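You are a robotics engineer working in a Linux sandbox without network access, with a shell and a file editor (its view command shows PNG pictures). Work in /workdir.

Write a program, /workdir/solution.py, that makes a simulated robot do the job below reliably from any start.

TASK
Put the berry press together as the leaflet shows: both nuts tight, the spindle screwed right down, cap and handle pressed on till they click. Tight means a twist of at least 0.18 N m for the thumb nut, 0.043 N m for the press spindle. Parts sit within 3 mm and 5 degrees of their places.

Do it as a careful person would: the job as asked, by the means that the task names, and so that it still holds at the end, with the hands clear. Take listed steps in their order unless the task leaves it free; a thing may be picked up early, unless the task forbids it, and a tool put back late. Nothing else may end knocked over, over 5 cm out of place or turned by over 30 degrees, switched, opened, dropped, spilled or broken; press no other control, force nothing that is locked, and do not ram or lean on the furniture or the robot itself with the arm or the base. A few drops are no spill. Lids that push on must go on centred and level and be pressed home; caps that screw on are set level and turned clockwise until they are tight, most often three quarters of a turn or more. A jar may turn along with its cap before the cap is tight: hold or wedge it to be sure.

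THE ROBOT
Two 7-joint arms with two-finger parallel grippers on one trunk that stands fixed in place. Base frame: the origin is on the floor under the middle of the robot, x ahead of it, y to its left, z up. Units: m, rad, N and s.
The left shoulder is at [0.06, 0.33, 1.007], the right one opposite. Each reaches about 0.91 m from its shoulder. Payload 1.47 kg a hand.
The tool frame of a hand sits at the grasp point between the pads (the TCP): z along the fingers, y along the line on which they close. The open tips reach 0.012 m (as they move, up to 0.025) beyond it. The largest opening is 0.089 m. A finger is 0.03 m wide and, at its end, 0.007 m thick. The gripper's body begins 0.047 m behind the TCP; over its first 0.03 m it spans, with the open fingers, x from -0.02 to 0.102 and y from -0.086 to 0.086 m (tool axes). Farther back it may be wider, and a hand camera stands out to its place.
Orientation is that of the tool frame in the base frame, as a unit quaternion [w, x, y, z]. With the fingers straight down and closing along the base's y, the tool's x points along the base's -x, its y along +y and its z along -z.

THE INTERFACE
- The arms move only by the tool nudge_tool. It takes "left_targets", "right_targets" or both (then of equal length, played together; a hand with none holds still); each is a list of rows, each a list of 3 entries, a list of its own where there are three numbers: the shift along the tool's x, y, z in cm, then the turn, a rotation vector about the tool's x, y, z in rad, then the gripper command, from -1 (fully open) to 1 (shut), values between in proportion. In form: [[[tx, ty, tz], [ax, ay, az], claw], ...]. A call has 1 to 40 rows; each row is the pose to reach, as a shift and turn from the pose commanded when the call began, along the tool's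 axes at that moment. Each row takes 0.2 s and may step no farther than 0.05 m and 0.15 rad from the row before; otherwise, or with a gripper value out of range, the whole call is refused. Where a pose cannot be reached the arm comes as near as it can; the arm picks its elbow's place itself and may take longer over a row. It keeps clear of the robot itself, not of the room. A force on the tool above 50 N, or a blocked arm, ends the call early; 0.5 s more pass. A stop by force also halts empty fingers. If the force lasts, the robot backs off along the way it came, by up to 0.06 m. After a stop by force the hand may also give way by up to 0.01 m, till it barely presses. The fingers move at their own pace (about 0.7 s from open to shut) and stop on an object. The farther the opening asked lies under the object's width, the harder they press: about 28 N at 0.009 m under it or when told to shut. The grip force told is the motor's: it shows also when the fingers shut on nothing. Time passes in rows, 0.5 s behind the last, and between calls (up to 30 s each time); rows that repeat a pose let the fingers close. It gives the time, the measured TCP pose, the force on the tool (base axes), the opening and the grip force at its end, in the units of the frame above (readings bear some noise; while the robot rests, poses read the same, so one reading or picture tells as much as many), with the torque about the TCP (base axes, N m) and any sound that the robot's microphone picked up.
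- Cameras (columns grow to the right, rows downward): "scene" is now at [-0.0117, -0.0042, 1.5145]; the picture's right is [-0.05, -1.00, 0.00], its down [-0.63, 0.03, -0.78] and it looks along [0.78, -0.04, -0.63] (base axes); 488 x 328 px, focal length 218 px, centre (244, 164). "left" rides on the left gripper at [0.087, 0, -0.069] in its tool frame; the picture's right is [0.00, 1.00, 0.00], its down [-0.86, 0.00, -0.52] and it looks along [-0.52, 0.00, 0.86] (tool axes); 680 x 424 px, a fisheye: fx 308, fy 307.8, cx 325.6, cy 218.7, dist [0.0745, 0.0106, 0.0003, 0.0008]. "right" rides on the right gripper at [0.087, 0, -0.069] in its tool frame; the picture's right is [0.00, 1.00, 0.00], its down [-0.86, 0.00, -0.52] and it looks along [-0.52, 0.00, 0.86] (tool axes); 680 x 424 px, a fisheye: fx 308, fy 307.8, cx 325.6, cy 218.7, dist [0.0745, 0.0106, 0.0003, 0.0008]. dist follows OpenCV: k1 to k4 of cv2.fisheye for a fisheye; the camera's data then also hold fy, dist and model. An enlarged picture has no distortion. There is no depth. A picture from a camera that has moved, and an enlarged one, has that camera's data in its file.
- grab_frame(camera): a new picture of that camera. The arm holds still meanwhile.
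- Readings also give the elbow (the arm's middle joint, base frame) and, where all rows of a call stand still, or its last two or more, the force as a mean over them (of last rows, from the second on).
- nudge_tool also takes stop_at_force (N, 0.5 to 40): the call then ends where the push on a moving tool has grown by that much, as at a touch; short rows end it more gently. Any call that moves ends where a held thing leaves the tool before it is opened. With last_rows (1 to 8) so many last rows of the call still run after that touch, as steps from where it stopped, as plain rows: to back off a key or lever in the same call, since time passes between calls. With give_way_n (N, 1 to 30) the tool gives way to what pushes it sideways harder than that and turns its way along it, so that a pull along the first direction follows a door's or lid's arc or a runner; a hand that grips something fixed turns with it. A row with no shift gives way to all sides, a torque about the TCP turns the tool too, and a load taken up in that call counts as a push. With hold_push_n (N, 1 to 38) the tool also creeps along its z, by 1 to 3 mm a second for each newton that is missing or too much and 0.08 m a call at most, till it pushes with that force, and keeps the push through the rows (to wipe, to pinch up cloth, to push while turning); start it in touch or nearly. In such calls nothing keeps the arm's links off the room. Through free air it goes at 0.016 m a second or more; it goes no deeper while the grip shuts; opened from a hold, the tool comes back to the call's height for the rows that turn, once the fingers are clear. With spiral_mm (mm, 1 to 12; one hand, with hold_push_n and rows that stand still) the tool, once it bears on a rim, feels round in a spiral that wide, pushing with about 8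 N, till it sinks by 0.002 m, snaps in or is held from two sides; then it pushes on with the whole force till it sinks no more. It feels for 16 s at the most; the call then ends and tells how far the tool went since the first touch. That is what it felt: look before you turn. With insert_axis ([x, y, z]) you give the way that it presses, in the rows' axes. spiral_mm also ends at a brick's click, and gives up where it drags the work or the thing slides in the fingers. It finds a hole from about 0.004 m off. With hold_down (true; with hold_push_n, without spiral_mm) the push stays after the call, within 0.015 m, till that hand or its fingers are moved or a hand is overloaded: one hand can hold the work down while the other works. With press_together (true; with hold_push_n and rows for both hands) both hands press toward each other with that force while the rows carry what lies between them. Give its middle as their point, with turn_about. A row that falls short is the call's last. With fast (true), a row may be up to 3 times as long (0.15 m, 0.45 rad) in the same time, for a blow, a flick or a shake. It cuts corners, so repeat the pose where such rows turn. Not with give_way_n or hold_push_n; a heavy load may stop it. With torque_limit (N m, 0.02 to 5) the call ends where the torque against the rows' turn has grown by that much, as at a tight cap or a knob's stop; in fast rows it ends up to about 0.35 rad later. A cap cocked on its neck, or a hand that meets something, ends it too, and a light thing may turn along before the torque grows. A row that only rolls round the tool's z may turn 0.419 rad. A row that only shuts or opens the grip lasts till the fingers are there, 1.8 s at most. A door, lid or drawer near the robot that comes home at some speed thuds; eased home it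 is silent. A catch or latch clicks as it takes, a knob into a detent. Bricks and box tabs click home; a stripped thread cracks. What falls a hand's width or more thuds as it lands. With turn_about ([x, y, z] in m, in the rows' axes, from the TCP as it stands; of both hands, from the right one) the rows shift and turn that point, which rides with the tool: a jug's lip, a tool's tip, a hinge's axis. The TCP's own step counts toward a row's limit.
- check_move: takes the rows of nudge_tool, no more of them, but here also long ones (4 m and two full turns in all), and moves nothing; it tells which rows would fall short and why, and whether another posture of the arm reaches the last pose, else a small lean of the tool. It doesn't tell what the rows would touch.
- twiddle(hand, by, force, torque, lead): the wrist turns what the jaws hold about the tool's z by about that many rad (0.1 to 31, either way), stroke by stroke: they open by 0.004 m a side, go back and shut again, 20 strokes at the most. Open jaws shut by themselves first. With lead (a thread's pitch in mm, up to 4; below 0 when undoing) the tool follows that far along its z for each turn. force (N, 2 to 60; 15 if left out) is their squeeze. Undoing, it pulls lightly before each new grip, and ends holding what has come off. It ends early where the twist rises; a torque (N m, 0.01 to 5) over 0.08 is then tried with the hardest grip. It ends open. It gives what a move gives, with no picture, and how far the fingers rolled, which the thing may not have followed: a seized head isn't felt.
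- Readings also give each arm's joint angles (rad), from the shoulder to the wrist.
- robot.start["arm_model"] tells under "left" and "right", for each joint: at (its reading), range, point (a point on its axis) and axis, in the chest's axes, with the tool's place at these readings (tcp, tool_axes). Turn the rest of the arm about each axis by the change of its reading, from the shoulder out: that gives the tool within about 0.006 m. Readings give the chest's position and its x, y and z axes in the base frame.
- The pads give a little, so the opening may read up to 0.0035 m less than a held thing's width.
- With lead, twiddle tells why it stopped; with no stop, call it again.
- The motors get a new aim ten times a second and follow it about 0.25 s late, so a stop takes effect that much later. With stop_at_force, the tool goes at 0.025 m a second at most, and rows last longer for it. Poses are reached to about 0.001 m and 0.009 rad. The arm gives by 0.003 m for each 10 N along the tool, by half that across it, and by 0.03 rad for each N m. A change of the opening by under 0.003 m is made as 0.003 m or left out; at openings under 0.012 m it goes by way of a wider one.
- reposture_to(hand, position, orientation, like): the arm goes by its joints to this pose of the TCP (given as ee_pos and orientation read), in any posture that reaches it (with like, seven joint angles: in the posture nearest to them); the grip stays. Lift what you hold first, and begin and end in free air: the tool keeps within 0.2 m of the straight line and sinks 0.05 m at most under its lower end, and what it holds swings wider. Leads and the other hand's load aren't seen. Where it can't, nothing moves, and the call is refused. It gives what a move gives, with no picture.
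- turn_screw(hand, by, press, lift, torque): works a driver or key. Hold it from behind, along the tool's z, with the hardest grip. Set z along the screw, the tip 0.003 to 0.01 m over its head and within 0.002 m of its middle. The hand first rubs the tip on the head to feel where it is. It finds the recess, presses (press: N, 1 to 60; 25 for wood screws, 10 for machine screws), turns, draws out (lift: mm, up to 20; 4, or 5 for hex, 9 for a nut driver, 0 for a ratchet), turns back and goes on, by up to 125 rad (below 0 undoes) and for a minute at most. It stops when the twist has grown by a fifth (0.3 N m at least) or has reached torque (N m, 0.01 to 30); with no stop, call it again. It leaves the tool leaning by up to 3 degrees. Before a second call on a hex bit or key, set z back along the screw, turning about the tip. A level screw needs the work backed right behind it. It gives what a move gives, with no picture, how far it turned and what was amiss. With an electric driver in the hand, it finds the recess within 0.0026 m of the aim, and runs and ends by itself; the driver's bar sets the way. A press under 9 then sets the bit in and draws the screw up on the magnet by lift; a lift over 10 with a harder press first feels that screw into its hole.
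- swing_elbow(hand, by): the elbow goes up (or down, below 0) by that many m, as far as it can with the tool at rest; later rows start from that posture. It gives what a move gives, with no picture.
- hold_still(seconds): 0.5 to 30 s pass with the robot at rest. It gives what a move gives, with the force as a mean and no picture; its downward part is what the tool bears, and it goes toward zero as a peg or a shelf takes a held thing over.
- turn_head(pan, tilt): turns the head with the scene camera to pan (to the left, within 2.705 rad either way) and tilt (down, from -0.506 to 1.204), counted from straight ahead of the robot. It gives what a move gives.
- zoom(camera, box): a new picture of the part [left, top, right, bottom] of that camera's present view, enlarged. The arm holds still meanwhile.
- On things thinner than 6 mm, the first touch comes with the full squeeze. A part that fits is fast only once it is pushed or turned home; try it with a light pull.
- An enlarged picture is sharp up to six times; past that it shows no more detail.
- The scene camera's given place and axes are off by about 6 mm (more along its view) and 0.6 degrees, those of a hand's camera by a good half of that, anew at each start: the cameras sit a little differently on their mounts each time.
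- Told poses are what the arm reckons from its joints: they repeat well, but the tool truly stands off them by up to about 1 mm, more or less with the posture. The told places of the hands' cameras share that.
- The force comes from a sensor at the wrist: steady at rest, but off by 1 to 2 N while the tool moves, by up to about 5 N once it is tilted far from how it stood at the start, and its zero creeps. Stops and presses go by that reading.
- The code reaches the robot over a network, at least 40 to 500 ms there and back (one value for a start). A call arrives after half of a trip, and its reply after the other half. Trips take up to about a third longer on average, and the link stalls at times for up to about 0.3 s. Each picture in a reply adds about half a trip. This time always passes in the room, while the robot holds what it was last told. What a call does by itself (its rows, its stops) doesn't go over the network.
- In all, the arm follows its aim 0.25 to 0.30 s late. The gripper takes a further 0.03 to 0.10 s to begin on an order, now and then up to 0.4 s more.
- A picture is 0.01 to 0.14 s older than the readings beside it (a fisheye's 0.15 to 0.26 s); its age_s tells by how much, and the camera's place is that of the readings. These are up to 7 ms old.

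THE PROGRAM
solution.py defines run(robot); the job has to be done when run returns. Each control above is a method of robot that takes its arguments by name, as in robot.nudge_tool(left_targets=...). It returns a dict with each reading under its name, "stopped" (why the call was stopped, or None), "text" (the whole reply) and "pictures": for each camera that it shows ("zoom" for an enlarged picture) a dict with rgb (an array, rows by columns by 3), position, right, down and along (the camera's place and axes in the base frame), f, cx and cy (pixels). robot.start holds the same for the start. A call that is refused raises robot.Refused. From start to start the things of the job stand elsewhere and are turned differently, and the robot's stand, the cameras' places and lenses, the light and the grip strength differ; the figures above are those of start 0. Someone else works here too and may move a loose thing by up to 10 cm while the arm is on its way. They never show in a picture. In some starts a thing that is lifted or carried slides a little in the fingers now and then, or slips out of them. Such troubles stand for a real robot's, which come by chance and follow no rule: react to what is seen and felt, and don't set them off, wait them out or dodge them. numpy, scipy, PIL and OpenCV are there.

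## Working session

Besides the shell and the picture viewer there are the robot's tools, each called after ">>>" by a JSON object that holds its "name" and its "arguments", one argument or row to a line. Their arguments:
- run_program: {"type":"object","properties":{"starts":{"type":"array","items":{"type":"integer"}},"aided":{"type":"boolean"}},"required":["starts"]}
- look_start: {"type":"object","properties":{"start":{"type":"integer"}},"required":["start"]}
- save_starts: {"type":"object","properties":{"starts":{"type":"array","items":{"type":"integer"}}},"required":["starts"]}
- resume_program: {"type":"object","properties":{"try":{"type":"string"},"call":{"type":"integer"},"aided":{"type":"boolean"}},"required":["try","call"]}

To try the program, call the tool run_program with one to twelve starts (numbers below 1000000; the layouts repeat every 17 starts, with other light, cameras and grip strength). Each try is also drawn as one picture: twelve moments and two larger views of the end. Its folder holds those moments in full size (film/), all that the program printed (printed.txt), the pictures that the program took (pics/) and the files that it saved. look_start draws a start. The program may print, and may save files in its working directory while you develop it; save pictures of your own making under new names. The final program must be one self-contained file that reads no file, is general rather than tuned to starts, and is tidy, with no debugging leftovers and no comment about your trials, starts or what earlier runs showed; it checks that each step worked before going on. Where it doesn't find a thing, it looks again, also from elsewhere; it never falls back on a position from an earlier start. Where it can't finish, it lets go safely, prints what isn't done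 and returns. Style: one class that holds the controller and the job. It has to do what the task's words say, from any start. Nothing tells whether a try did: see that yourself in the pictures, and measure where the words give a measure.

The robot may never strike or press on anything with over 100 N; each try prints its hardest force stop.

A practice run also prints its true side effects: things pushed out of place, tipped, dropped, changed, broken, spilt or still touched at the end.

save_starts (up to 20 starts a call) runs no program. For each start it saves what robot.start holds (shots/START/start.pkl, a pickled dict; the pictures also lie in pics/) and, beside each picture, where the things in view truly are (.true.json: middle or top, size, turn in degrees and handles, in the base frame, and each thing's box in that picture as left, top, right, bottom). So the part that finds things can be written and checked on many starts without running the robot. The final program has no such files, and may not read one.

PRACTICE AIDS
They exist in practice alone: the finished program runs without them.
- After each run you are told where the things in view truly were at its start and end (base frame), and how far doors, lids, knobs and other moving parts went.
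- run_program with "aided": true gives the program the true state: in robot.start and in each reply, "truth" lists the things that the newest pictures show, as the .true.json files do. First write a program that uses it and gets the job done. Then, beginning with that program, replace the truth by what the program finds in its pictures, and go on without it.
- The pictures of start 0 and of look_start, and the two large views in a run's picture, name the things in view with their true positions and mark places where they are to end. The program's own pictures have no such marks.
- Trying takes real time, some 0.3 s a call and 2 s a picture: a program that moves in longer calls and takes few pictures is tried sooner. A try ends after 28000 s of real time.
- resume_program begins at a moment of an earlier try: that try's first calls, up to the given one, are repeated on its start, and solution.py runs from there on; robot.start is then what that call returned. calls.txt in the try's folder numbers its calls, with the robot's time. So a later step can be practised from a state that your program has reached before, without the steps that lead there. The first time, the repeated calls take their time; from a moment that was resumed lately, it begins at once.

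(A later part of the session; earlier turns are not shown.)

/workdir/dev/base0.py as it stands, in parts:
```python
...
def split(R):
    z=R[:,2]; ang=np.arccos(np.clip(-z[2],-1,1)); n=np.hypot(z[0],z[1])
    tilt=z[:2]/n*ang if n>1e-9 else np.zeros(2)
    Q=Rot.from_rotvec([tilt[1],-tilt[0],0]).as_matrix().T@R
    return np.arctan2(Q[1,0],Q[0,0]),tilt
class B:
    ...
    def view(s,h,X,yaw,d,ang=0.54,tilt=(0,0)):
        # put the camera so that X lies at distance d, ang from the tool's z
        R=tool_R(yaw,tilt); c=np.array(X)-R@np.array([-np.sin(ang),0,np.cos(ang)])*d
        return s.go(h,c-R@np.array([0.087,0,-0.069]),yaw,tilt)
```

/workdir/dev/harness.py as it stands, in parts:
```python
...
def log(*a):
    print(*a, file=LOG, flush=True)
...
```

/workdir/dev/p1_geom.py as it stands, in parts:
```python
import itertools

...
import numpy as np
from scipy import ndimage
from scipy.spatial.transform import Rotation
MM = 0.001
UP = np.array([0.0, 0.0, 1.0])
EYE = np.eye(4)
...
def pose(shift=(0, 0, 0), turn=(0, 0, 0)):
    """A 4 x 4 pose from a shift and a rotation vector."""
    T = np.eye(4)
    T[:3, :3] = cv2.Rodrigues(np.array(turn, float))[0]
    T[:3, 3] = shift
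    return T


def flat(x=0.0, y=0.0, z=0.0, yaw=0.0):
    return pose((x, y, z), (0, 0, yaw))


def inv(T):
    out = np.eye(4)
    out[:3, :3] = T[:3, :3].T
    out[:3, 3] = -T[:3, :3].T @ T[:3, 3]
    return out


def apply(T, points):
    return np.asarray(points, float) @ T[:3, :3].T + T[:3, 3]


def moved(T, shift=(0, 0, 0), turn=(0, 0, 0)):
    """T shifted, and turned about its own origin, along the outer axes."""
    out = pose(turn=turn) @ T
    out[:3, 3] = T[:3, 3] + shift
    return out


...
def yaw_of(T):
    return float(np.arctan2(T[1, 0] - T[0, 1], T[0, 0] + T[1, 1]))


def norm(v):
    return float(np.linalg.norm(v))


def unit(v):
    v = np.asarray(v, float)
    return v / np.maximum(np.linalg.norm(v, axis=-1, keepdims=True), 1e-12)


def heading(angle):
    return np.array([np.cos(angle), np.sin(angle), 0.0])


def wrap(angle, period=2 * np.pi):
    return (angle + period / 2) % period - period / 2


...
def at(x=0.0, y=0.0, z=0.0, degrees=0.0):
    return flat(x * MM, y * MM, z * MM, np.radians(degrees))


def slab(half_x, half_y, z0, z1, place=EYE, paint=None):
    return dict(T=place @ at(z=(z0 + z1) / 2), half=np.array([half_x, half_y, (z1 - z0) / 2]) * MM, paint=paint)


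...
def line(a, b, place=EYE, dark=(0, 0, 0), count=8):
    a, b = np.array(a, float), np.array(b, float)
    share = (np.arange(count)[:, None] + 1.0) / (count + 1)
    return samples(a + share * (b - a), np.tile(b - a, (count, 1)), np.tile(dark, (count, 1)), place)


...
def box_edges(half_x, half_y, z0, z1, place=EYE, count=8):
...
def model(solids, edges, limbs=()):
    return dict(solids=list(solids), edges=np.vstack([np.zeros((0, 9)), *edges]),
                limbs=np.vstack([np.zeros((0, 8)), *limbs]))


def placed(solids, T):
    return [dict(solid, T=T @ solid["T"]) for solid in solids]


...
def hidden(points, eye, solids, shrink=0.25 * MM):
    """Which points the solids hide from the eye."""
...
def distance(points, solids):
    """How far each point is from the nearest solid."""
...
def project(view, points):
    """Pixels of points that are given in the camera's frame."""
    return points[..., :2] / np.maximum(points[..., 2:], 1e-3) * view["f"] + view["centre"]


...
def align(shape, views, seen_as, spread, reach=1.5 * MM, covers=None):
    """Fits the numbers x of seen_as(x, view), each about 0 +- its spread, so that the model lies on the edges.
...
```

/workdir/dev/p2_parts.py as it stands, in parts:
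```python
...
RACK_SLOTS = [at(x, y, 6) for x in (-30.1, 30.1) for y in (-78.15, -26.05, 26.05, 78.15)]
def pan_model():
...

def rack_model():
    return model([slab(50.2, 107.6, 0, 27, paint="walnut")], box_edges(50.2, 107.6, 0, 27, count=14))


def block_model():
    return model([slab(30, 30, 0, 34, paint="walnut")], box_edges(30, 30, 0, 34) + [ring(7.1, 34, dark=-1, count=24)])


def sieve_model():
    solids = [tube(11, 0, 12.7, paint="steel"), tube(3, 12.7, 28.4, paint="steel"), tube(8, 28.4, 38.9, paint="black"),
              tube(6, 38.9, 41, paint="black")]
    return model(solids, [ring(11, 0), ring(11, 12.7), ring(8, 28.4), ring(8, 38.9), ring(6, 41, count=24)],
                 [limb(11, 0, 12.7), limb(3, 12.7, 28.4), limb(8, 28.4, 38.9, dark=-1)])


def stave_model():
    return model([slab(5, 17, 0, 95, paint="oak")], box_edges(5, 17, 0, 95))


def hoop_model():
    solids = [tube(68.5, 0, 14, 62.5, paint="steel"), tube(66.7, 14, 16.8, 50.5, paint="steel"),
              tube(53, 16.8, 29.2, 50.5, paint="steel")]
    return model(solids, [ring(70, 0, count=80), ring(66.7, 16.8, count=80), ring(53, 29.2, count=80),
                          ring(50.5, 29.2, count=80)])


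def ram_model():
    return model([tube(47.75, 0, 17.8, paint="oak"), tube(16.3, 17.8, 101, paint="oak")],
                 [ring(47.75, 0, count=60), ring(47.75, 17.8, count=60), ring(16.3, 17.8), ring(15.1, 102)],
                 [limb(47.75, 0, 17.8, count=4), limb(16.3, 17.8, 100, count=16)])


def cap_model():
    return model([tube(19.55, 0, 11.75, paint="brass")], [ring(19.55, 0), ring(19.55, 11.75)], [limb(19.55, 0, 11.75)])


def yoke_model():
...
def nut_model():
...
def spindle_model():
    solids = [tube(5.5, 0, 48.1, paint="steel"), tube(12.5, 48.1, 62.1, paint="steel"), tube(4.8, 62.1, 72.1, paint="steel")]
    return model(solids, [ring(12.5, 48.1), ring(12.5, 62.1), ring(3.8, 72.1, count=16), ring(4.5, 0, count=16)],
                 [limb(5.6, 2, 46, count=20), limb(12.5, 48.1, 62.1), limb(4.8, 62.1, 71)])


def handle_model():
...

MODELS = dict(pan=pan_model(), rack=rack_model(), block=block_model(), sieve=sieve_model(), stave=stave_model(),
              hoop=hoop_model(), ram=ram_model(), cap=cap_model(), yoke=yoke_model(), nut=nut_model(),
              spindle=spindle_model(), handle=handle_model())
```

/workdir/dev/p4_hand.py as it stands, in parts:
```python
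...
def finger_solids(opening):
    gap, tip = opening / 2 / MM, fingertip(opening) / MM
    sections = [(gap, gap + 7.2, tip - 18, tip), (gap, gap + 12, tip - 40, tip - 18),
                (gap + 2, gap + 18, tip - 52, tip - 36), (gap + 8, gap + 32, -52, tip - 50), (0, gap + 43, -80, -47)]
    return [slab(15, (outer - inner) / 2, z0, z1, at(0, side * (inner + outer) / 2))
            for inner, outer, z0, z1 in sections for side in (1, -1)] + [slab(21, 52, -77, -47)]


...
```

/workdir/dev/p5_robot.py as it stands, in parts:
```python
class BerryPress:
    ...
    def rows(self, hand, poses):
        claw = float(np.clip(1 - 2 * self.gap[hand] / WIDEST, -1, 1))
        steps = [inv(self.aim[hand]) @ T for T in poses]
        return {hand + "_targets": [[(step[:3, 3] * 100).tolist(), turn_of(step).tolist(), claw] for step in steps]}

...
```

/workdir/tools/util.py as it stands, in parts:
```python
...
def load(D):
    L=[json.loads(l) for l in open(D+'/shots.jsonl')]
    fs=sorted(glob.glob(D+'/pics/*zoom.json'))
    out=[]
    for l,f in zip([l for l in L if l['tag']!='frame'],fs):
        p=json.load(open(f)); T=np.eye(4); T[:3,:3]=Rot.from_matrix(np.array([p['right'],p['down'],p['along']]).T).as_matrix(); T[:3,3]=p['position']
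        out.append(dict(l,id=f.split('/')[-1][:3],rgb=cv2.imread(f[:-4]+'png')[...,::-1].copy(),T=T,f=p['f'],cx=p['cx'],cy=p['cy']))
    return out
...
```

```bash
cd /workdir; cat > tools/lv.py <<'E'
import pickle,glob,cv2,numpy as np,sys,os
np.set_printoptions(precision=4,suppress=True,linewidth=200)
def views(D,ids=None):
    V=[];f=open(D+'/views.pkl','rb')
    while True:
        try: V.append(pickle.load(f))
        except EOFError: break
    fs=sorted(glob.glob(D+'/pics/*zoom.png'),key=lambda s:int(os.path.basename(s).split('_')[0])); fs=fs[len(fs)-len(V):]
    out=[]
    for v,p in zip(V,fs):
        if ids is not None and v['id'] not in ids: continue
        v['file']=p; v['rgb']=cv2.imread(p)[...,::-1].copy(); v['soft']=cv2.GaussianBlur(v['rgb'].astype(np.float32),(0,0),0.8); out.append(v)
    return out
def sheet(name,ims,cols,scale=1.0):
    ims=[cv2.resize(i,None,fx=scale,fy=scale,interpolation=cv2.INTER_AREA if scale<1 else cv2.INTER_CUBIC) for i in ims]
    h=max(i.shape[0] for i in ims);w=max(i.shape[1] for i in ims);M=np.zeros((h*((len(ims)+cols-1)//cols),w*cols,3),np.uint8)
    for k,i in enumerate(ims): M[k//cols*h:k//cols*h+i.shape[0],k%cols*w:k%cols*w+i.shape[1]]=i
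    cv2.imwrite(name,M[...,::-1])
if __name__=='__main__':
    ids=[int(a) for a in sys.argv[4:]]; V={v['id']:v for v in views(sys.argv[1],ids)}
    sheet('/workdir/v/a.png',[V[i]['rgb'] for i in ids],int(sys.argv[2]),float(sys.argv[3]))
E
python3 - <<'E'
import sys; sys.path.insert(0,'tools')
from lv import *
R=sorted(glob.glob('runs/011_*'))
print(R)
sheet('v/a.png',[views(r,[3])[0]['rgb'] for r in R],4,0.72)
E
```

```text
['runs/011_start22', 'runs/011_start24', 'runs/011_start25', 'runs/011_start26', 'runs/011_start28', 'runs/011_start31', 'runs/011_start33', 'runs/011_start34']
```

View /workdir/v/a.png

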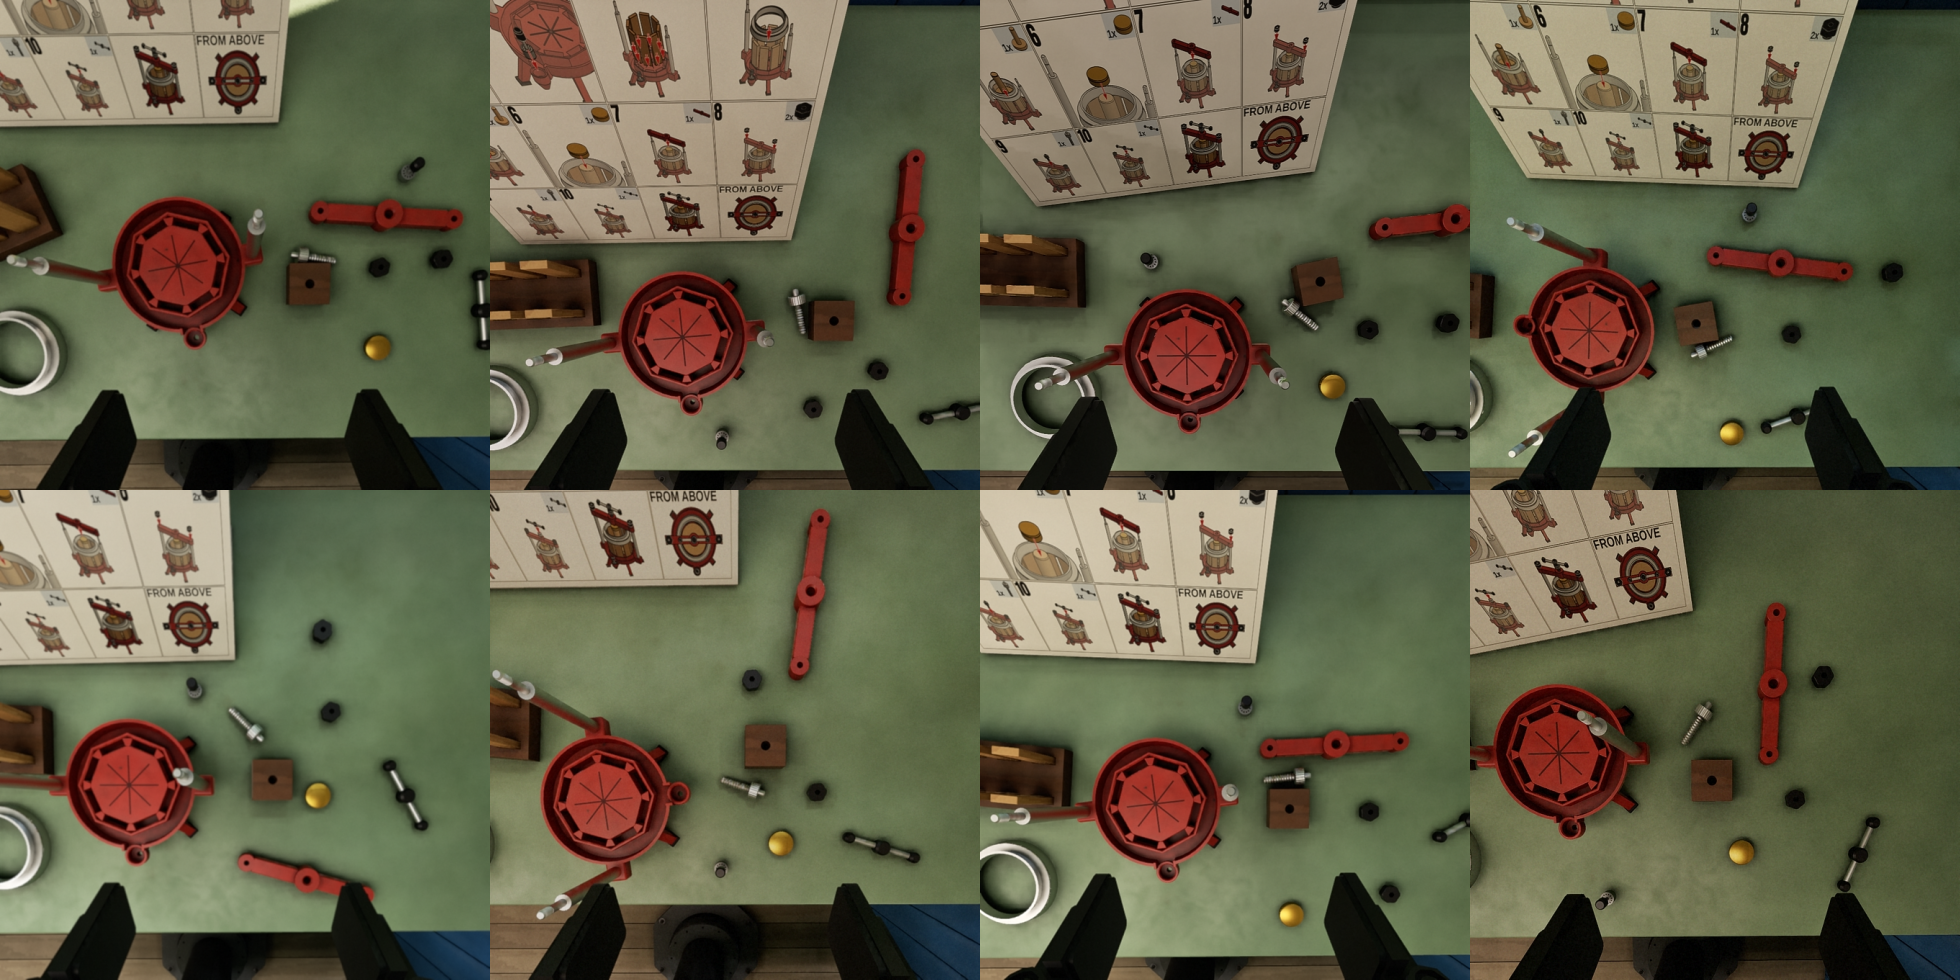

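```bash
cd /workdir; cat > dev/p3_find.py <<'E'


# ---------------------------------------------------------------- finding things by their colours

def skin(solids, spacing):
    """Points on the outer faces of solids: position, normal and the number of the solid."""
    def steps(half):
        return np.linspace(-half, half, int(np.ceil(2 * half / spacing)) + 1)

    def circle(radius, z, outward, upward):
        out = np.array([heading(a) for a in np.linspace(0, 2 * np.pi, int(6.3 * radius / spacing) + 4, endpoint=False)])
        return np.hstack([out * radius + UP * z, out * outward + UP * upward])

    found = []
    for number, solid in enumerate(solids):
        half, faces = solid["half"], []
        if "radius" in solid:
            outer, inner = solid["radius"], solid["bore"]
            faces += [circle(outer, z, 1, 0) for z in steps(half[2])]
            faces += [circle((outer + inner) / 2 + r, side * half[2], 0, side)
                      for r in steps((outer - inner) / 2) for side in (1, -1)]
        else:
            for axis, side in itertools.product(range(3), (1, -1)):
                grid = np.array(list(itertools.product(*[[side * half[k]] if k == axis else steps(half[k]) for k in range(3)])))
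                faces.append(np.hstack([grid, np.tile(side * EYE[axis, :3], (len(grid), 1))]))
        faces = np.vstack(faces)
        found.append(np.c_[apply(solid["T"], faces[:, :3]), faces[:, 3:] @ solid["T"][:3, :3].T, np.full(len(faces), number)])
    found = np.vstack(found)
    return found[distance(found[:, :3] + 0.5 * MM * found[:, 3:6], solids) > 0.2 * MM]
E
cat > tools/col.py <<'E'
import sys,json; sys.path.insert(0,'tools')
from lv import *
exec(''.join(open('dev/'+p).read() for p in ('p1_geom.py','p2_parts.py','p3_find.py','p4_hand.py')))
def truth(s):
    th={}
    for f in glob.glob(f'shots/{s%17}/pics/*.true.json'):
        for t in json.load(open(f))['things']: th[(t['name'],*t['centre'][:2])]=t
    out=[]
    for t in th.values():
        k=t['name'].split()[-1]; T=flat(*t['centre'][:2],0.74,np.radians(t['yaw']))
        if k=='pan': T=T@at(0,13.5)
        if k=='stave': T=T@at(0,0,6,90)
        if k!='spindle': out.append((k,T))
    return out
if __name__=='__main__':
    import matplotlib; matplotlib.use('Agg'); import matplotlib.pyplot as plt
    data={}
    for r in sorted(glob.glob('runs/011_*')):
        s=int(r.split('start')[1]); tr=truth(s)
        for v in views(r,[1,2,3,4]):
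            L=np.log(v['soft']+8); rg=L[...,0]-L[...,1]; bg=L[...,2]-L[...,1]
            g=(rg<-0.08)&(bg<-0.08); ref=np.median(L[g],0)
            F=np.stack([rg-(ref[0]-ref[1]),bg-(ref[2]-ref[1]),L[...,1]-ref[1]],-1)
            print(s,v['id'],np.exp(ref)-8,g.mean())
            for k,T in tr:
                B=inv(v['T']); cov=placed(finger_solids(v['opening']),B@v['tool'])
                x,sup=align(MODELS[k],[v],lambda x,v:B@moved(T,(x[0],x[1],0)),[.005,.005],reach=.008,covers=lambda v:cov)
                if sup<0.5: continue
                T=moved(T,(x[0],x[1],0)); S=skin(MODELS[k]['solids'],0.003); P=apply(B@T,S[:,:3]); uv=project(v,P)
                ok=(uv>2).all(1)&(uv<677).all(1)&~hidden(S[:,:3],inv(B@T)[:3,3],MODELS[k]['solids'])&~hidden(P,np.zeros(3),cov)&(S[:,5]>0.5)
                for i,so in enumerate(MODELS[k]['solids']):
                    m=ok&(S[:,6]==i); u=uv[m].round().astype(int)
                    data.setdefault(k+' '+str(so['paint']),[]).append(F[u[:,1],u[:,0]])
            data.setdefault('all',[]).append(F[200:560:8,::8].reshape(-1,3))
    for k,d in data.items():
        d=np.vstack(d)
        if len(d): print(k,len(d),np.percentile(d,[15,50,85],axis=0).T.round(2).tolist())
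E
python3 -c "import matplotlib" 2>&1; sed -i 's/^    import matplotlib.*$//' tools/col.py; time python3 tools/col.py
```

```text
Traceback (most recent call last):
  File "<string>", line 1, in <module>
    import matplotlib
ModuleNotFoundError: No module named 'matplotlib'
22 1 [ 90.0217 103.539   73.5406] 0.4838797577854671
22 2 [ 89.2371 103.1625  73.6111] 0.46133001730103806
22 3 [83.0651 97.5946 66.3663] 0.5882871972318339
22 4 [71.5176 84.753  57.7023] 0.626068339100346
24 1 [ 98.203  111.6406  77.8675] 0.26046496539792385
24 2 [101.9775 116.8675  82.5163] 0.34878460207612455
24 3 [79.5264 90.3026 62.4624] 0.2977249134948097
24 4 [77.5194 88.5596 62.2078] 0.5512781141868512
25 1 [102.3855 113.7446  83.2561] 0.36034602076124567
25 2 [104.1739 115.8097  85.73  ] 0.4331725778546713
25 3 [83.4888 94.1272 66.9554] 0.4023529411764706
25 4 [74.368  84.6984 60.7335] 0.5980384948096886
26 1 [ 90.8966 112.0776  80.6264] 0.591965830449827
26 2 [ 87.9734 108.9963  79.3977] 0.7521193771626298
26 3 [76.2313 92.9653 63.5861] 0.5719852941176471
26 4 [82.8469 99.7248 69.277 ] 0.5341846885813148
28 1 [102.3384 120.218   87.1259] 0.4761613321799308
28 2 [ 98.5294 116.2007  84.5505] 0.5648118512110727
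28 3 [ 96.4058 114.8048  81.4284] 0.6091695501730103
28 4 [102.3885 121.7507  87.986 ] 0.6196518166089965
31 1 [139.4305 156.9619 110.9776] 0.43068122837370243
31 2 [145.1826 162.9506 117.2556] 0.4167949826989619
31 3 [ 97.1179 108.8498  74.2596] 0.395443339100346
31 4 [ 97.0497 108.5663  74.7096] 0.3911743079584775
33 1 [ 88.8906 105.7711  74.8652] 0.5596453287197232
33 2 [ 91.0026 109.5836  78.3191] 0.5942192906574394
33 3 [ 91.3803 106.7207  73.5024] 0.5410640138408305
33 4 [84.3299 99.3446 69.3758] 0.6036180795847751
34 1 [88.9878 98.9019 65.8751] 0.2688992214532872
34 2 [ 96.813  108.4938  74.2334] 0.33389705882352944
34 3 [73.6242 81.969  51.5008] 0.3267214532871972
34 4 [79.9526 88.7057 57.0607] 0.30212153979238754
pan red 56738 [[0.89, 1.17, 1.43], [0.07, 0.13, 0.2], [-2.0, -0.93, -0.52]]
pan steel 1326 [[0.07, 0.14, 0.19], [0.06, 0.21, 0.27], [-0.15, 0.17, 0.46]]
pan None 6751 [[0.01, 0.06, 0.59], [-0.03, 0.01, 0.06], [-0.99, -0.12, 0.15]]
stave oak 8496 [[0.32, 0.4, 0.45], [-0.25, -0.2, -0.15], [-0.31, 0.03, 0.15]]
hoop steel 17982 [[0.09, 0.13, 0.17], [0.08, 0.23, 0.28], [-0.28, 0.33, 0.62]]
ram oak 10589 [[0.25, 0.3, 0.34], [-0.11, -0.07, -0.02], [-0.0, 0.22, 0.34]]
yoke red 14192 [[0.86, 1.23, 1.36], [0.0, 0.1, 0.19], [-1.15, -0.89, -0.61]]
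all 122400 [[-0.01, 0.03, 0.37], [-0.04, 0.01, 0.14], [-0.75, 0.0, 0.19]]
sieve steel 925 [[0.07, 0.13, 0.17], [0.1, 0.2, 0.25], [-0.55, -0.31, 0.01]]
sieve black 955 [[0.03, 0.11, 0.19], [0.01, 0.11, 0.26], [-1.44, -0.9, -0.26]]
cap brass 3264 [[0.25, 0.37, 0.45], [-0.93, -0.68, -0.36], [-0.33, 0.0, 0.58]]
nut black 3504 [[0.06, 0.16, 0.22], [0.02, 0.18, 0.25], [-1.7, -1.37, -0.8]]
real	0m9.267s
user	0m9.285s
sys	0m0.124s
```

```bash
cd /workdir; python3 - <<'E'
import sys; sys.path.insert(0,'tools')
from lv import *
R=sorted(glob.glob('runs/011_*'))
sheet('v/a.png',[views(r,[0])[0]['rgb'] for r in R[:2]]+[views(r,[1])[0]['rgb'][:400] for r in R[:2]],2,1.3)
E
```

```text
(no output)
```

View /workdir/v/a.png

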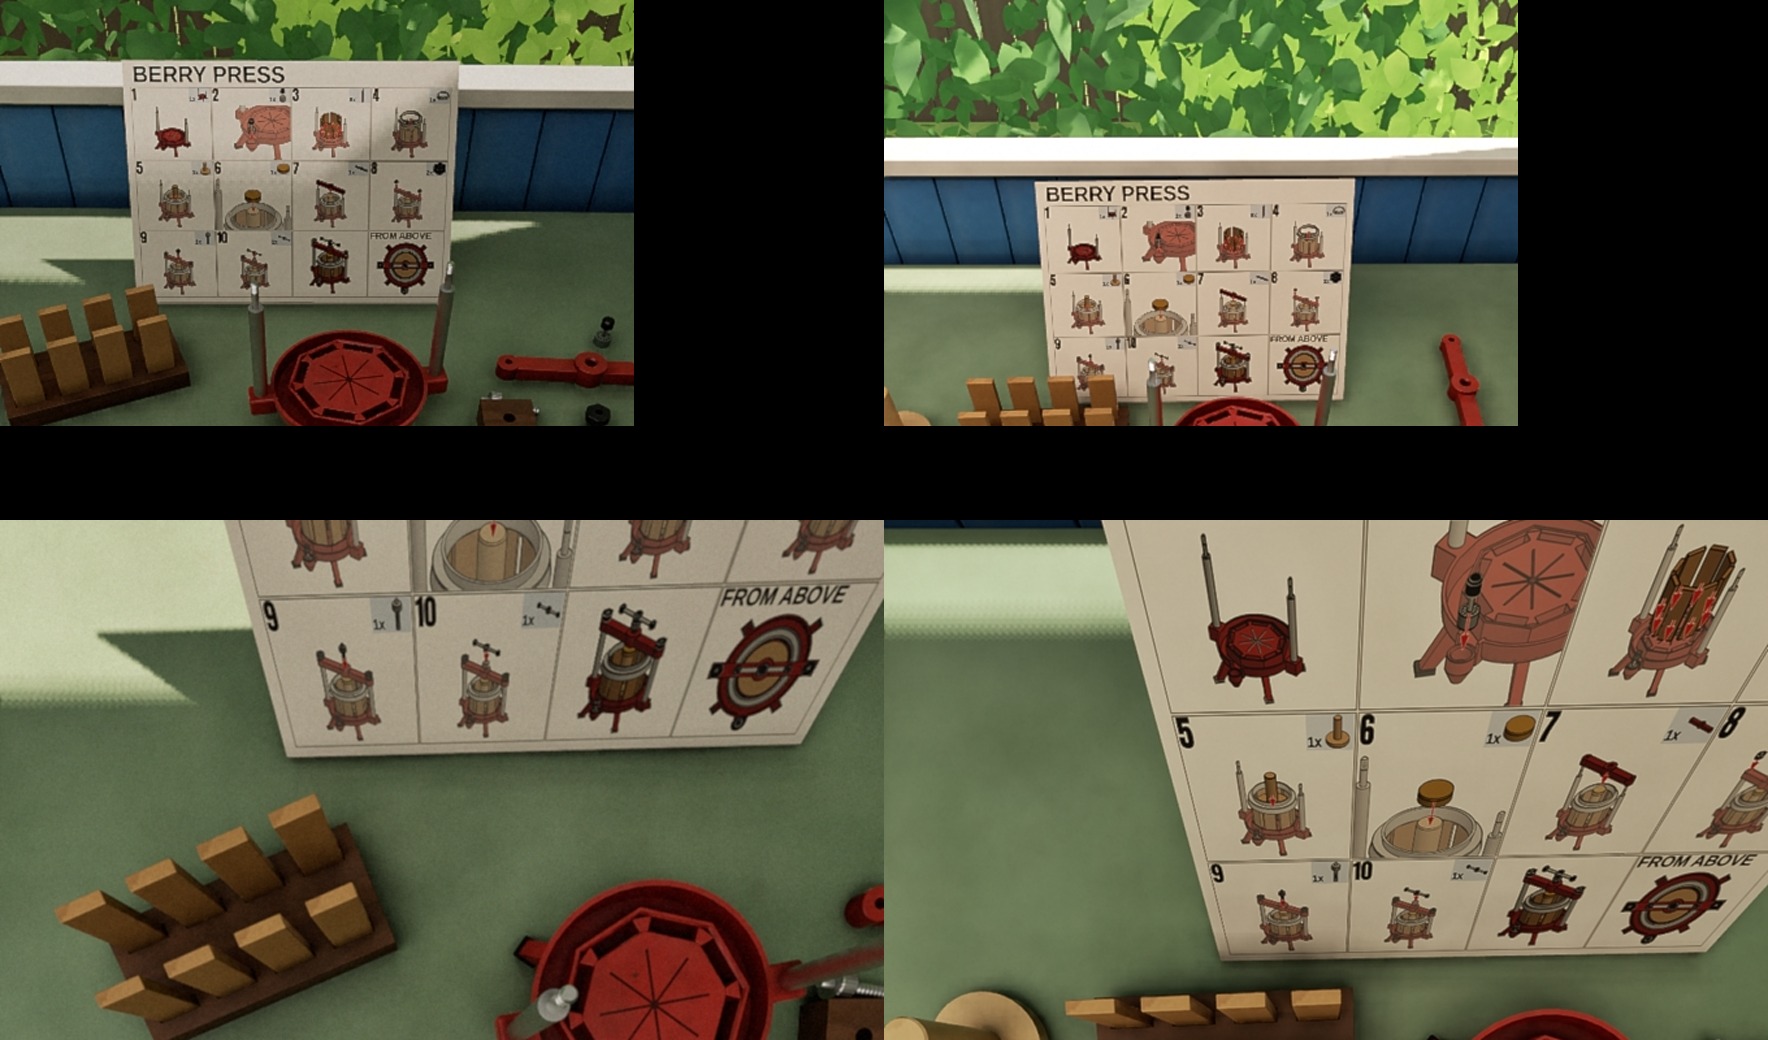

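```bash
cd /workdir; python3 - <<'E'
import sys; sys.path.insert(0,'tools')
from col import *
def ray(v,uv): return v['T'][:3,3],unit(v['T'][:3,:3]@np.r_[(np.array(uv)-v['centre'])/v['f'],1])
def onz(v,uv,z=0.74): o,d=ray(v,uv); return o+d*(z-o[2])/d[2]
for run,sc,hb in (('runs/011_start22',[(122,60),(459,61),(448,304),(137,302)],[(288,237),(800,223),(224,0)]),('runs/011_start24',[(1034-884,182),(1355-884,179),(1343-884,401),(1053-884,404)],[(1221-884,441),(1706-884,432),(1102-884,0)])):
    s,h=views(run,[0,1]); a,b=[onz(h,np.array(p)/1.3) for p in hb[:2]]; print(a,b,norm(a-b),[onz(s,np.array(p)/1.3) for p in sc[2:]])
    # left edge: plane through a, perpendicular to a-b
    n=unit(b-a); o,d=ray(h,np.array(hb[2])/1.3); p=o+d*((a-o)@n)/(d@n); up=unit(p-a); print('lean',np.degrees(np.arccos(up[2])))
    N=np.cross(n,up)
    for q in sc:
        o,d=ray(s,np.array(q)/1.3); p=o+d*((a-o)@N)/(d@N); print((p-a)@n,(p-a)@up,p)
V=views('runs/011_start22',[2,4])+views('runs/011_start24',[2,4])
sheet('v/a.png',[v['rgb'] for v in V],4,0.7)
E
```

```text
[0.8787 0.2466 0.74  ] [ 0.8869 -0.1811  0.74  ] 0.4277880734613702 [array([ 0.889 , -0.1792,  0.74  ]), array([0.8929, 0.2468, 0.74  ])]
lean 29.117918081414427
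0.007776730987705598 0.3105430077263346 [1.0299 0.2417 1.0113]
0.426435306300141 0.30611531145138743 [ 1.0358 -0.1769  1.0074]
0.4256472115888388 0.0013532512605920917 [ 0.8876 -0.179   0.7412]
0.0024773910919346272 0.009212117618481288 [0.8832 0.2442 0.748 ]
[0.7149 0.2107 0.74  ] [ 0.7226 -0.2119  0.74  ] 0.422702523134382 [array([ 0.7149, -0.2071,  0.74  ]), array([0.7096, 0.2111, 0.74  ])]
lean 30.307227292320135
-0.003978329728392777 0.29918335664367396 [0.8658 0.2174 0.9983]
0.4193317838197789 0.2988010152682808 [ 0.8733 -0.2058  0.998 ]
0.4191478287993401 -0.005727706645412151 [ 0.7197 -0.2084  0.7351]
-0.0013497286150326796 -0.004008887255616514 [0.7129 0.212  0.7365]
```

View /workdir/v/a.png

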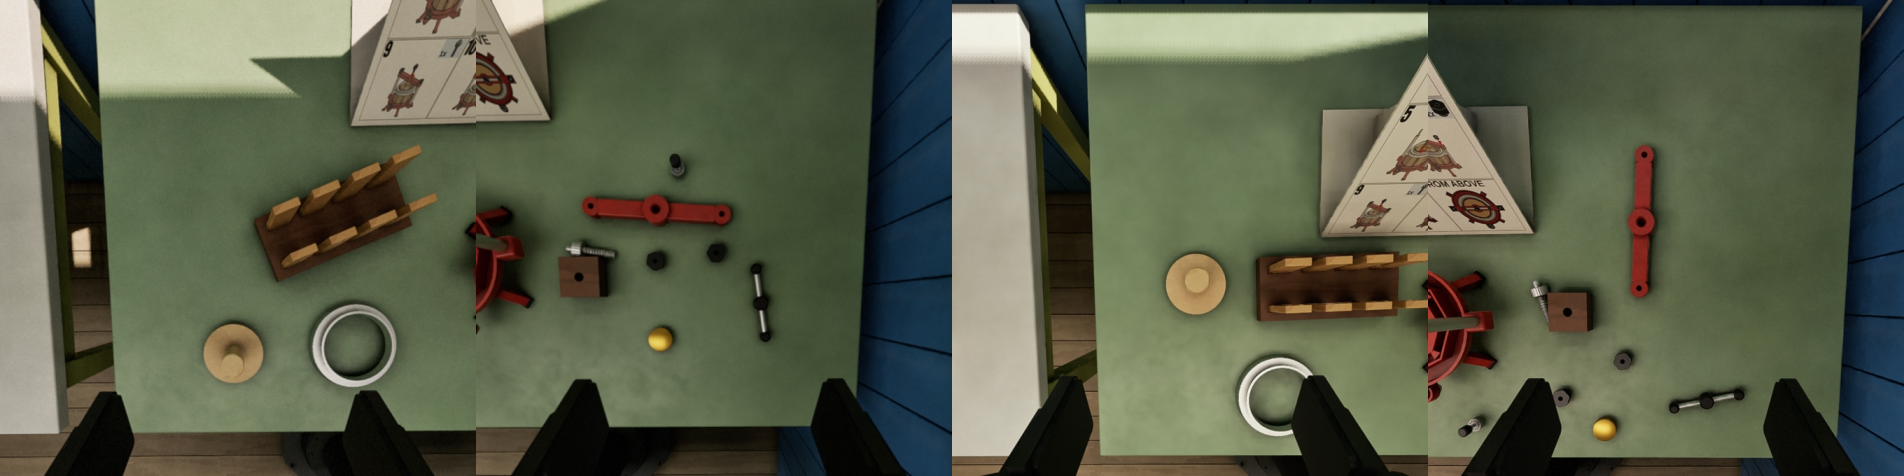

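```bash
cd /workdir; python3 - <<'E'
s=open('dev/p2_parts.py').read()
s=s.replace('''def rack_model():
    return model([slab(50.2, 107.6, 0, 27, paint="walnut")], box_edges(50.2, 107.6, 0, 27, count=14))
''','''def leaflet_model():
    board = pose(turn=(0, np.radians(30), 0))
    corners = [(0, -212, 0), (0, 212, 0), (0, 212, 302), (0, -212, 302)]
    return model([slab(2, 212, 0, 302, board @ at(2), paint="paper"), slab(95, 210, 0, 3, at(105))],
                 [line(corners[k - 1], corners[k], board, count=30) for k in range(4)])


def rack_model():
    return model([slab(50.2, 107.6, 0, 27, paint="walnut")], box_edges(50.2, 107.6, 0, 27, count=14))
''')
s=s[:s.index('MODELS = dict')]+'''def joined(*members):
    """One model from pairs of a model and its place."""
    def shifted(rows, T, directions):
        return np.hstack([apply(T, rows[:, :3]), *(rows[:, k:k + 3] @ T[:3, :3].T for k in directions),
                          rows[:, directions[-1] + 3:]])

    return model([solid for shape, T in members for solid in placed(shape["solids"], T)],
                 [shifted(shape["edges"], T, (3, 6)) for shape, T in members],
                 [shifted(shape["limbs"], T, (3,)) for shape, T in members])


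MODELS = dict(pan=pan_model(), leaflet=leaflet_model(), rack=rack_model(), block=block_model(), sieve=sieve_model(),
              stave=stave_model(), hoop=hoop_model(), ram=ram_model(), cap=cap_model(), yoke=yoke_model(),
              nut=nut_model(), spindle=spindle_model(), handle=handle_model())
MODELS["full rack"] = joined((MODELS["rack"], EYE), *((MODELS["stave"], slot) for slot in RACK_SLOTS))


def tipped(about_y, about_z=0.0):
    return pose(turn=(0, np.radians(about_y), 0)) @ at(degrees=about_z)


# The ways in which a thing can lie on the table, the usual one first, each with the turn (degrees) after
# which it looks the same again; 0 where every turn does.
RESTS = {"pan": [(EYE, 360)], "leaflet": [(EYE, 360)], "rack": [(EYE, 180)], "full rack": [(EYE, 180)],
         "block": [(EYE, 90)],
         "sieve": [(EYE, 0), (tipped(90), 360)],
         "stave": [(tipped(90), 180), (tipped(90, 90), 180), (EYE, 180)],
         "hoop": [(EYE, 0), (tipped(180), 0)],
         "ram": [(EYE, 0), (tipped(110.5), 360)],
         "cap": [(EYE, 0)],
         "yoke": [(EYE, 180)],
         "nut": [(EYE, 60)],
         "spindle": [(tipped(81.6), 360)],
         "handle": [(EYE, 180)]}
'''
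open('dev/p2_parts.py','w').write(s)
s=open('dev/p3_find.py').read()
s+='''

def lowest(solid):
    down, half = np.abs(solid["T"][2, :3]), solid["half"]
    return solid["T"][2, 3] - (np.hypot(*down[:2]) * half[0] + down[2] * half[2] if "radius" in solid else down @ half)


def resting(kind, T, height):
    """T raised or lowered until the thing touches a level top at that height."""
    return moved(T, UP * (height - min(lowest(solid) for solid in placed(MODELS[kind]["solids"], T))))


@functools.cache
def surface(kind):
    solids = MODELS[kind]["solids"]
    size = max(norm(solid["T"][:3, 3]) + norm(solid["half"]) for solid in solids)
    points = skin(solids, float(np.clip(size / 25, 2.5 * MM, 10 * MM)))
    return points[np.random.default_rng(0).permutation(len(points))]


# Ranges of log(red / green), log(blue / green) and log(green), each counted from the table's.
PAINTS = dict(table=((-0.08, 0.08), (-0.09, 0.09), (-1.5, 9)), red=((0.68, 9), (-0.25, 0.5), (-9, 9)),
              walnut=((0.28, 0.78), (-0.12, 0.22), (-2.3, -0.25)), oak=((0.19, 0.65), (-0.42, 0.03), (-1.3, 9)),
              brass=((0.12, 0.65), (-9, -0.28), (-1.5, 9)), steel=((0.03, 0.27), (0.07, 0.42), (-0.9, 9)),
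              black=((-0.08, 0.33), (0.0, 0.5), (-9, -0.55)), paper=((0.11, 0.36), (0.02, 0.35), (-0.3, 9)))


def tones(view):
    logs = np.log(view["soft"] + 8)
    return np.stack([logs[..., 0] - logs[..., 1], logs[..., 2] - logs[..., 1], logs[..., 1]], -1)


def table_tone(views):
    """The commonest greenish tone of these pictures."""
    every = np.vstack([tones(view)[::4, ::4].reshape(-1, 3) for view in views])
    counts, reds, blues = np.histogram2d(every[:, 0], every[:, 1], 60, [(-0.45, 0.05), (-0.7, 0.0)])
    red, blue = np.unravel_index(ndimage.gaussian_filter(counts, 2).argmax(), counts.shape)
    return np.median(every[(np.abs(every[:, :2] - [reds[red], blues[blue]]) < 0.05).all(1)], axis=0)


def paint_maps(view, table):
    """How well each pixel fits each paint, from 0 to 1."""
    tone = tones(view) - table
    bare = (np.abs(tone[..., :2]) < 0.05).all(-1)
    if bare.mean() > 0.1:
        tone[..., 2] -= np.median(tone[bare, 2])
    maps = {}
    for paint, ranges in PAINTS.items():
        low, high = np.array(ranges, np.float32).T
        maps[paint] = np.clip(0.5 + np.minimum(tone - low, high - tone) / [0.06, 0.06, 0.3], 0, 1).min(-1).astype(np.float32)
    return maps


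def blank(view, solids):
    """Marks the pixels that solids (in the camera's frame) explain."""
    for solid in solids:
        if "radius" in solid:
            corners = [heading(a) * solid["radius"] + UP * z * solid["half"][2] for a in np.arange(16) * np.pi / 8 for z in (1, -1)]
        else:
            corners = np.array(list(itertools.product((1, -1), repeat=3))) * solid["half"]
        corners = apply(solid["T"], corners)
        if corners[:, 2].max() > 0.03:
            hull = cv2.convexHull(np.clip(project(view, corners), -2e4, 2e4).astype(np.int32))
            cv2.fillConvexPoly(view["free"], hull, 0)
            cv2.polylines(view["free"], [hull], True, 0, 4)


def template(kind, eye):
    """What the eye (in the thing's frame) sees: points on the thing, their paints, and points just beside it."""
    solids, points = MODELS[kind]["solids"], surface(kind)[:1200]
    paints = np.array([solids[int(number)]["paint"] or "" for number in points[:, 6]])
    facing = (points[:, 3:6] * unit(eye - points[:, :3])).sum(1)
    front = np.flatnonzero((facing > 0.4) & (paints != ""))[:200]
    front = front[~hidden(points[front, :3], eye, solids)]
    beside = points[:, :3] + 5 * MM * unit(points[:, 3:6] - 0.9 * facing[:, None] * unit(eye - points[:, :3]))
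    beside = beside[~hidden(2 * beside - eye, eye, solids, -2.5 * MM)][:70]
    return points[front, :3] - 0.7 * MM * points[front, 3:6], paints[front], beside


def likeness(kind, view, T, shifts=np.zeros((1, 3))):
    """How well the colours fit the thing at T plus each shift, from 0 to 1."""
    seen_as = inv(view["T"]) @ T
    inside, paints, beside = template(kind, inv(seen_as)[:3, 3])
    if not len(inside) or not len(beside):
        return np.zeros(len(shifts))

    def read(points, image):
        where = project(view, apply(seen_as, points)[None] + (shifts @ view["T"][:3, :3])[:, None]).astype(np.float32)
        free = cv2.remap(view["free"], where, None, cv2.INTER_NEAREST)
        return (cv2.remap(image, where, None, cv2.INTER_LINEAR) * free + 0.4 * (1 - free)).mean(1)

    names, counts = np.unique(paints, return_counts=True)
    weights = np.sqrt(counts) / np.sqrt(counts).sum()
    body = sum(weight * read(inside[paints == name], view["maps"][name]) for name, weight in zip(names, weights))
    other = sum(weight * read(beside, view["maps"][name]) for name, weight in zip(names, weights))
    return body * (0.7 * (1 - other) + 0.3 * read(beside, view["maps"]["table"]))


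def on_plane(view, pixels, height):
    rays = np.c_[(pixels - view["centre"]) / view["f"], np.ones(len(pixels))] @ view["T"][:3, :3].T
    return view["T"][:3, 3] + rays * (height - view["T"][2, 3]) / np.minimum(rays[:, 2:], -1e-3)


def guesses(kind, rest, period, view, table, within=None):
    """Likely poses of a thing that lies on the table that way, the best first; within is a point and a radius."""
    rest = resting(kind, rest, table)
    points = apply(rest, surface(kind)[:, :3])
    middle = (points.max(0) + points.min(0)) / 2
    rest, size = moved(rest, -middle * [1, 1, 0]), np.linalg.norm((points - middle)[:, :2], axis=1).max()
    paints = {solid["paint"] for solid in MODELS[kind]["solids"]} - {None}
    painted = (np.max([view["maps"][paint] for paint in paints], axis=0) * view["free"])[::3, ::3] > 0.6
    spots = on_plane(view, np.argwhere(painted)[:, ::-1] * 3.0, middle[2])[:, :2]
    centre, radius = within or ((0.6, 0.0), 0.8)
    spots = spots[np.linalg.norm(spots - centre[:2], axis=1) < radius + size]
    step = max(2.5 * MM, size / 14)
    tile = 2 * step * np.ceil(max(size, 0.02) / step)
    grid = np.array(list(itertools.product(*[np.arange(-tile / 2, tile / 2, step)] * 2, [0])))
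    yaws = np.radians(np.linspace(0, period, int(np.radians(period) * size / (2 * step)) + 1, endpoint=False))
    pixel = (3 * (view["T"][2, 3] - middle[2]) / view["f"]) ** 2
    found = []
    for cell in np.unique(np.round(np.vstack([spots + size / 2 * heading(a)[:2] for a in np.arange(4) * np.pi / 2]) / tile), axis=0):
        shifts = grid[np.linalg.norm(grid[:, :2] + cell * tile - centre[:2], axis=1) < radius]
        if len(shifts):
            near = spatial.cKDTree(spots).query_ball_point(shifts[:, :2] + cell * tile, size, return_length=True)
            shifts = shifts[near * pixel > 0.12 * size ** 2]
        for yaw in yaws if len(shifts) else ():
            T = flat(*(cell * tile), 0, yaw) @ rest
            scores = likeness(kind, view, T, shifts)
            found.append((scores.max(), moved(T, shifts[scores.argmax()])))
    return sorted(found, key=lambda guess: -guess[0])
'''
open('dev/p3_find.py','w').write(s)
s=open('dev/p1_geom.py').read()
s=s.replace('import itertools','import functools\nimport itertools').replace('from scipy import ndimage','from scipy import ndimage, spatial')
open('dev/p1_geom.py','w').write(s)
E
cat > tools/det.py <<'E'
import sys,time; sys.path.insert(0,'tools')
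from col import *
def fit(kind,T,v,reach,z=0.002):
    B=inv(v['T']); cov=v['cov']
    f=lambda x,v:B@moved(T,x[:3],(0,0,x[3]))
    x,sup=align(MODELS[kind],[v],f,[reach,reach,z,0.1],reach=reach,covers=lambda v:cov)
    return moved(T,x[:3],(0,0,x[3])),sup
for r in sys.argv[1:]:
    s=int(r.split('start')[1]); V=views(r,[0,1,2,3,4]); tr=truth(s); print('==',s)
    for c in ('scene','left','right'):
        Q=[v for v in V if v['camera']==c]; tone=table_tone(Q)
        for v in Q:
            v['maps']=paint_maps(v,tone); v['free']=np.ones(v['rgb'].shape[:2],np.float32); v['cov']=[]
            if c!='scene': v['cov']=placed(finger_solids(v['opening']),inv(v['T'])@v['tool']); blank(v,v['cov'])
    for kind in ('leaflet','pan','full rack','block','yoke','hoop','ram','cap','handle','nut','nut','sieve','spindle'):
        t=time.time(); G=[]
        for v in (V[:1] if kind=='leaflet' else V[1:]): G+=[(sc,T,v) for sc,T in guesses(kind,*RESTS[kind][0],v,0.74)[:3]]
        G.sort(key=lambda g:-g[0]); t1=time.time()-t; R=[]
        for sc,T,v in G[:6]:
            T,sup=fit(kind,T,v,max(0.004,0.08*np.abs(surface(kind)[:,:2]).max())); l=likeness(kind,v,T)[0]; R.append((l*sup,sc,l,sup,T,v['id']))
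        R.sort(key=lambda g:-g[0]); q,sc,l,sup,T,i=R[0]
        alt=[g for g in R if norm(g[4][:2,3]-T[:2,3])>0.02]; alt2=[g for g in G if norm(g[1][:2,3]-T[:2,3])>0.03]
        e=[(norm(U[:2,3]-T[:2,3]),np.degrees(wrap(yaw_of(U)-yaw_of(T)))) for k,U in tr if k==kind]
        print('%-9s q%.2f sc%.2f l%.2f sup%.2f v%d'%(kind,q,sc,l,sup,i),T[:3,3].round(3),'err %.1f %.0f'%(min(e)[0]*1000,min(e)[1]) if e else 'yaw %.0f'%np.degrees(yaw_of(T)),'alt',['%.2f'%g[0] for g in alt[:1]+alt2[:1]],'t %.1f %.1f'%(t1,time.time()-t))
        for v in V: blank(v,placed(MODELS[kind]['solids'],inv(v['T'])@T))
    pal=dict(table=(0,90,0),red=(255,0,0),walnut=(120,60,0),oak=(255,190,100),brass=(255,255,0),steel=(200,200,255),black=(0,0,255))
    sheet('v/a.png',[np.clip(sum(v['maps'][p][...,None]*np.array(c) for p,c in pal.items())*(0.4+0.6*v['free'][...,None]),0,255).astype(np.uint8) for v in V[1:]],4,0.7)
E
python3 tools/det.py runs/011_start22 runs/011_start24
```

```text
== 22
leaflet   q0.56 sc0.66 l0.60 sup0.93 v0 [0.887 0.034 0.745] yaw -0 alt ['0.21', '0.59'] t 1.1 1.1
pan       q0.62 sc0.58 l0.70 sup0.88 v1 [ 0.663 -0.036  0.744] err 3.7 -0 alt ['0.31'] t 16.2 16.5
full rack q0.05 sc0.39 l0.30 sup0.16 v2 [0.372 0.451 0.741] yaw 5 alt ['0.04', '0.36'] t 5.0 5.2
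block     q0.70 sc0.78 l0.85 sup0.82 v4 [ 0.648 -0.216  0.74 ] yaw 90 alt ['0.06', '0.45'] t 3.5 3.6
yoke      q0.86 sc0.66 l0.96 sup0.89 v3 [ 0.751 -0.335  0.738] err 4.8 -179 alt [] t 0.8 0.9
hoop      q0.42 sc0.67 l0.65 sup0.65 v2 [0.537 0.233 0.744] err 4.1 89 alt ['0.04', '0.40'] t 0.8 0.9
ram       q0.77 sc0.76 l0.93 sup0.83 v2 [0.525 0.427 0.741] err 5.8 113 alt ['0.37'] t 0.5 0.6
cap       q0.85 sc0.97 l0.97 sup0.87 v3 [ 0.55  -0.333  0.739] err 5.0 -148 alt ['0.29', '0.61'] t 0.3 0.4
handle    q0.55 sc0.75 l0.79 sup0.70 v4 [ 0.608 -0.497  0.74 ] yaw 9 alt ['0.36'] t 18.6 18.7
nut       q0.60 sc0.84 l0.84 sup0.72 v3 [ 0.687 -0.424  0.739] err 5.0 54 alt ['0.57', '0.87'] t 1.0 1.1
nut       q0.61 sc0.81 l0.82 sup0.74 v3 [ 0.675 -0.329  0.739] err 4.8 176 alt ['0.43'] t 1.0 1.0
sieve     q0.61 sc0.84 l0.81 sup0.75 v4 [ 0.815 -0.365  0.74 ] err 6.5 79 alt ['0.10', '0.42'] t 1.9 2.0
spindle   q0.44 sc0.72 l0.72 sup0.62 v4 [ 0.684 -0.261  0.745] yaw 81 alt ['0.23', '0.68'] t 36.3 36.4
== 24
leaflet   q0.51 sc0.51 l0.55 sup0.93 v0 [0.718 0.004 0.738] yaw 1 alt ['0.16', '0.51'] t 1.0 1.0
pan       q0.52 sc0.62 l0.66 sup0.78 v1 [ 0.576 -0.051  0.736] err 2.4 -180 alt ['0.32'] t 13.8 14.0
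full rack q0.36 sc0.44 l0.40 sup0.90 v3 [0.633 0.204 0.74 ] yaw 2 alt ['0.10', '0.40'] t 4.4 4.6
block     q0.56 sc0.62 l0.64 sup0.87 v4 [ 0.594 -0.269  0.74 ] yaw 90 alt ['0.12', '0.56'] t 2.7 2.8
yoke      q0.81 sc0.59 l0.91 sup0.89 v3 [ 0.732 -0.384  0.736] err 1.4 180 alt ['0.13', '0.48'] t 0.9 1.0
hoop      q0.39 sc0.55 l0.54 sup0.71 v2 [0.455 0.273 0.738] err 3.0 20 alt ['0.20', '0.40'] t 0.5 0.6
ram       q0.82 sc0.89 l0.96 sup0.86 v2 [0.639 0.411 0.738] err 2.5 -106 alt ['0.07', '0.42'] t 0.3 0.4
cap       q0.63 sc0.77 l0.76 sup0.83 v4 [ 0.394 -0.317  0.74 ] err 2.8 172 alt ['0.28', '0.48'] t 0.1 0.1
handle    q0.60 sc0.62 l0.79 sup0.76 v4 [ 0.445 -0.488  0.74 ] yaw 102 alt ['0.35'] t 12.2 12.3
nut       q0.63 sc0.84 l0.89 sup0.71 v3 [ 0.451 -0.247  0.74 ] err 2.0 -180 alt ['0.45'] t 0.8 0.8
nut       q0.60 sc0.82 l0.79 sup0.76 v3 [ 0.514 -0.349  0.74 ] err 2.2 47 alt ['0.14', '0.45'] t 0.7 0.8
sieve     q0.44 sc0.44 l0.50 sup0.87 v3 [ 0.404 -0.099  0.74 ] err 2.1 -54 alt ['0.19', '0.42'] t 1.2 1.3
spindle   q0.50 sc0.70 l0.70 sup0.71 v3 [ 0.573 -0.226  0.745] yaw 10 alt ['0.22', '0.63'] t 19.1 19.1
```

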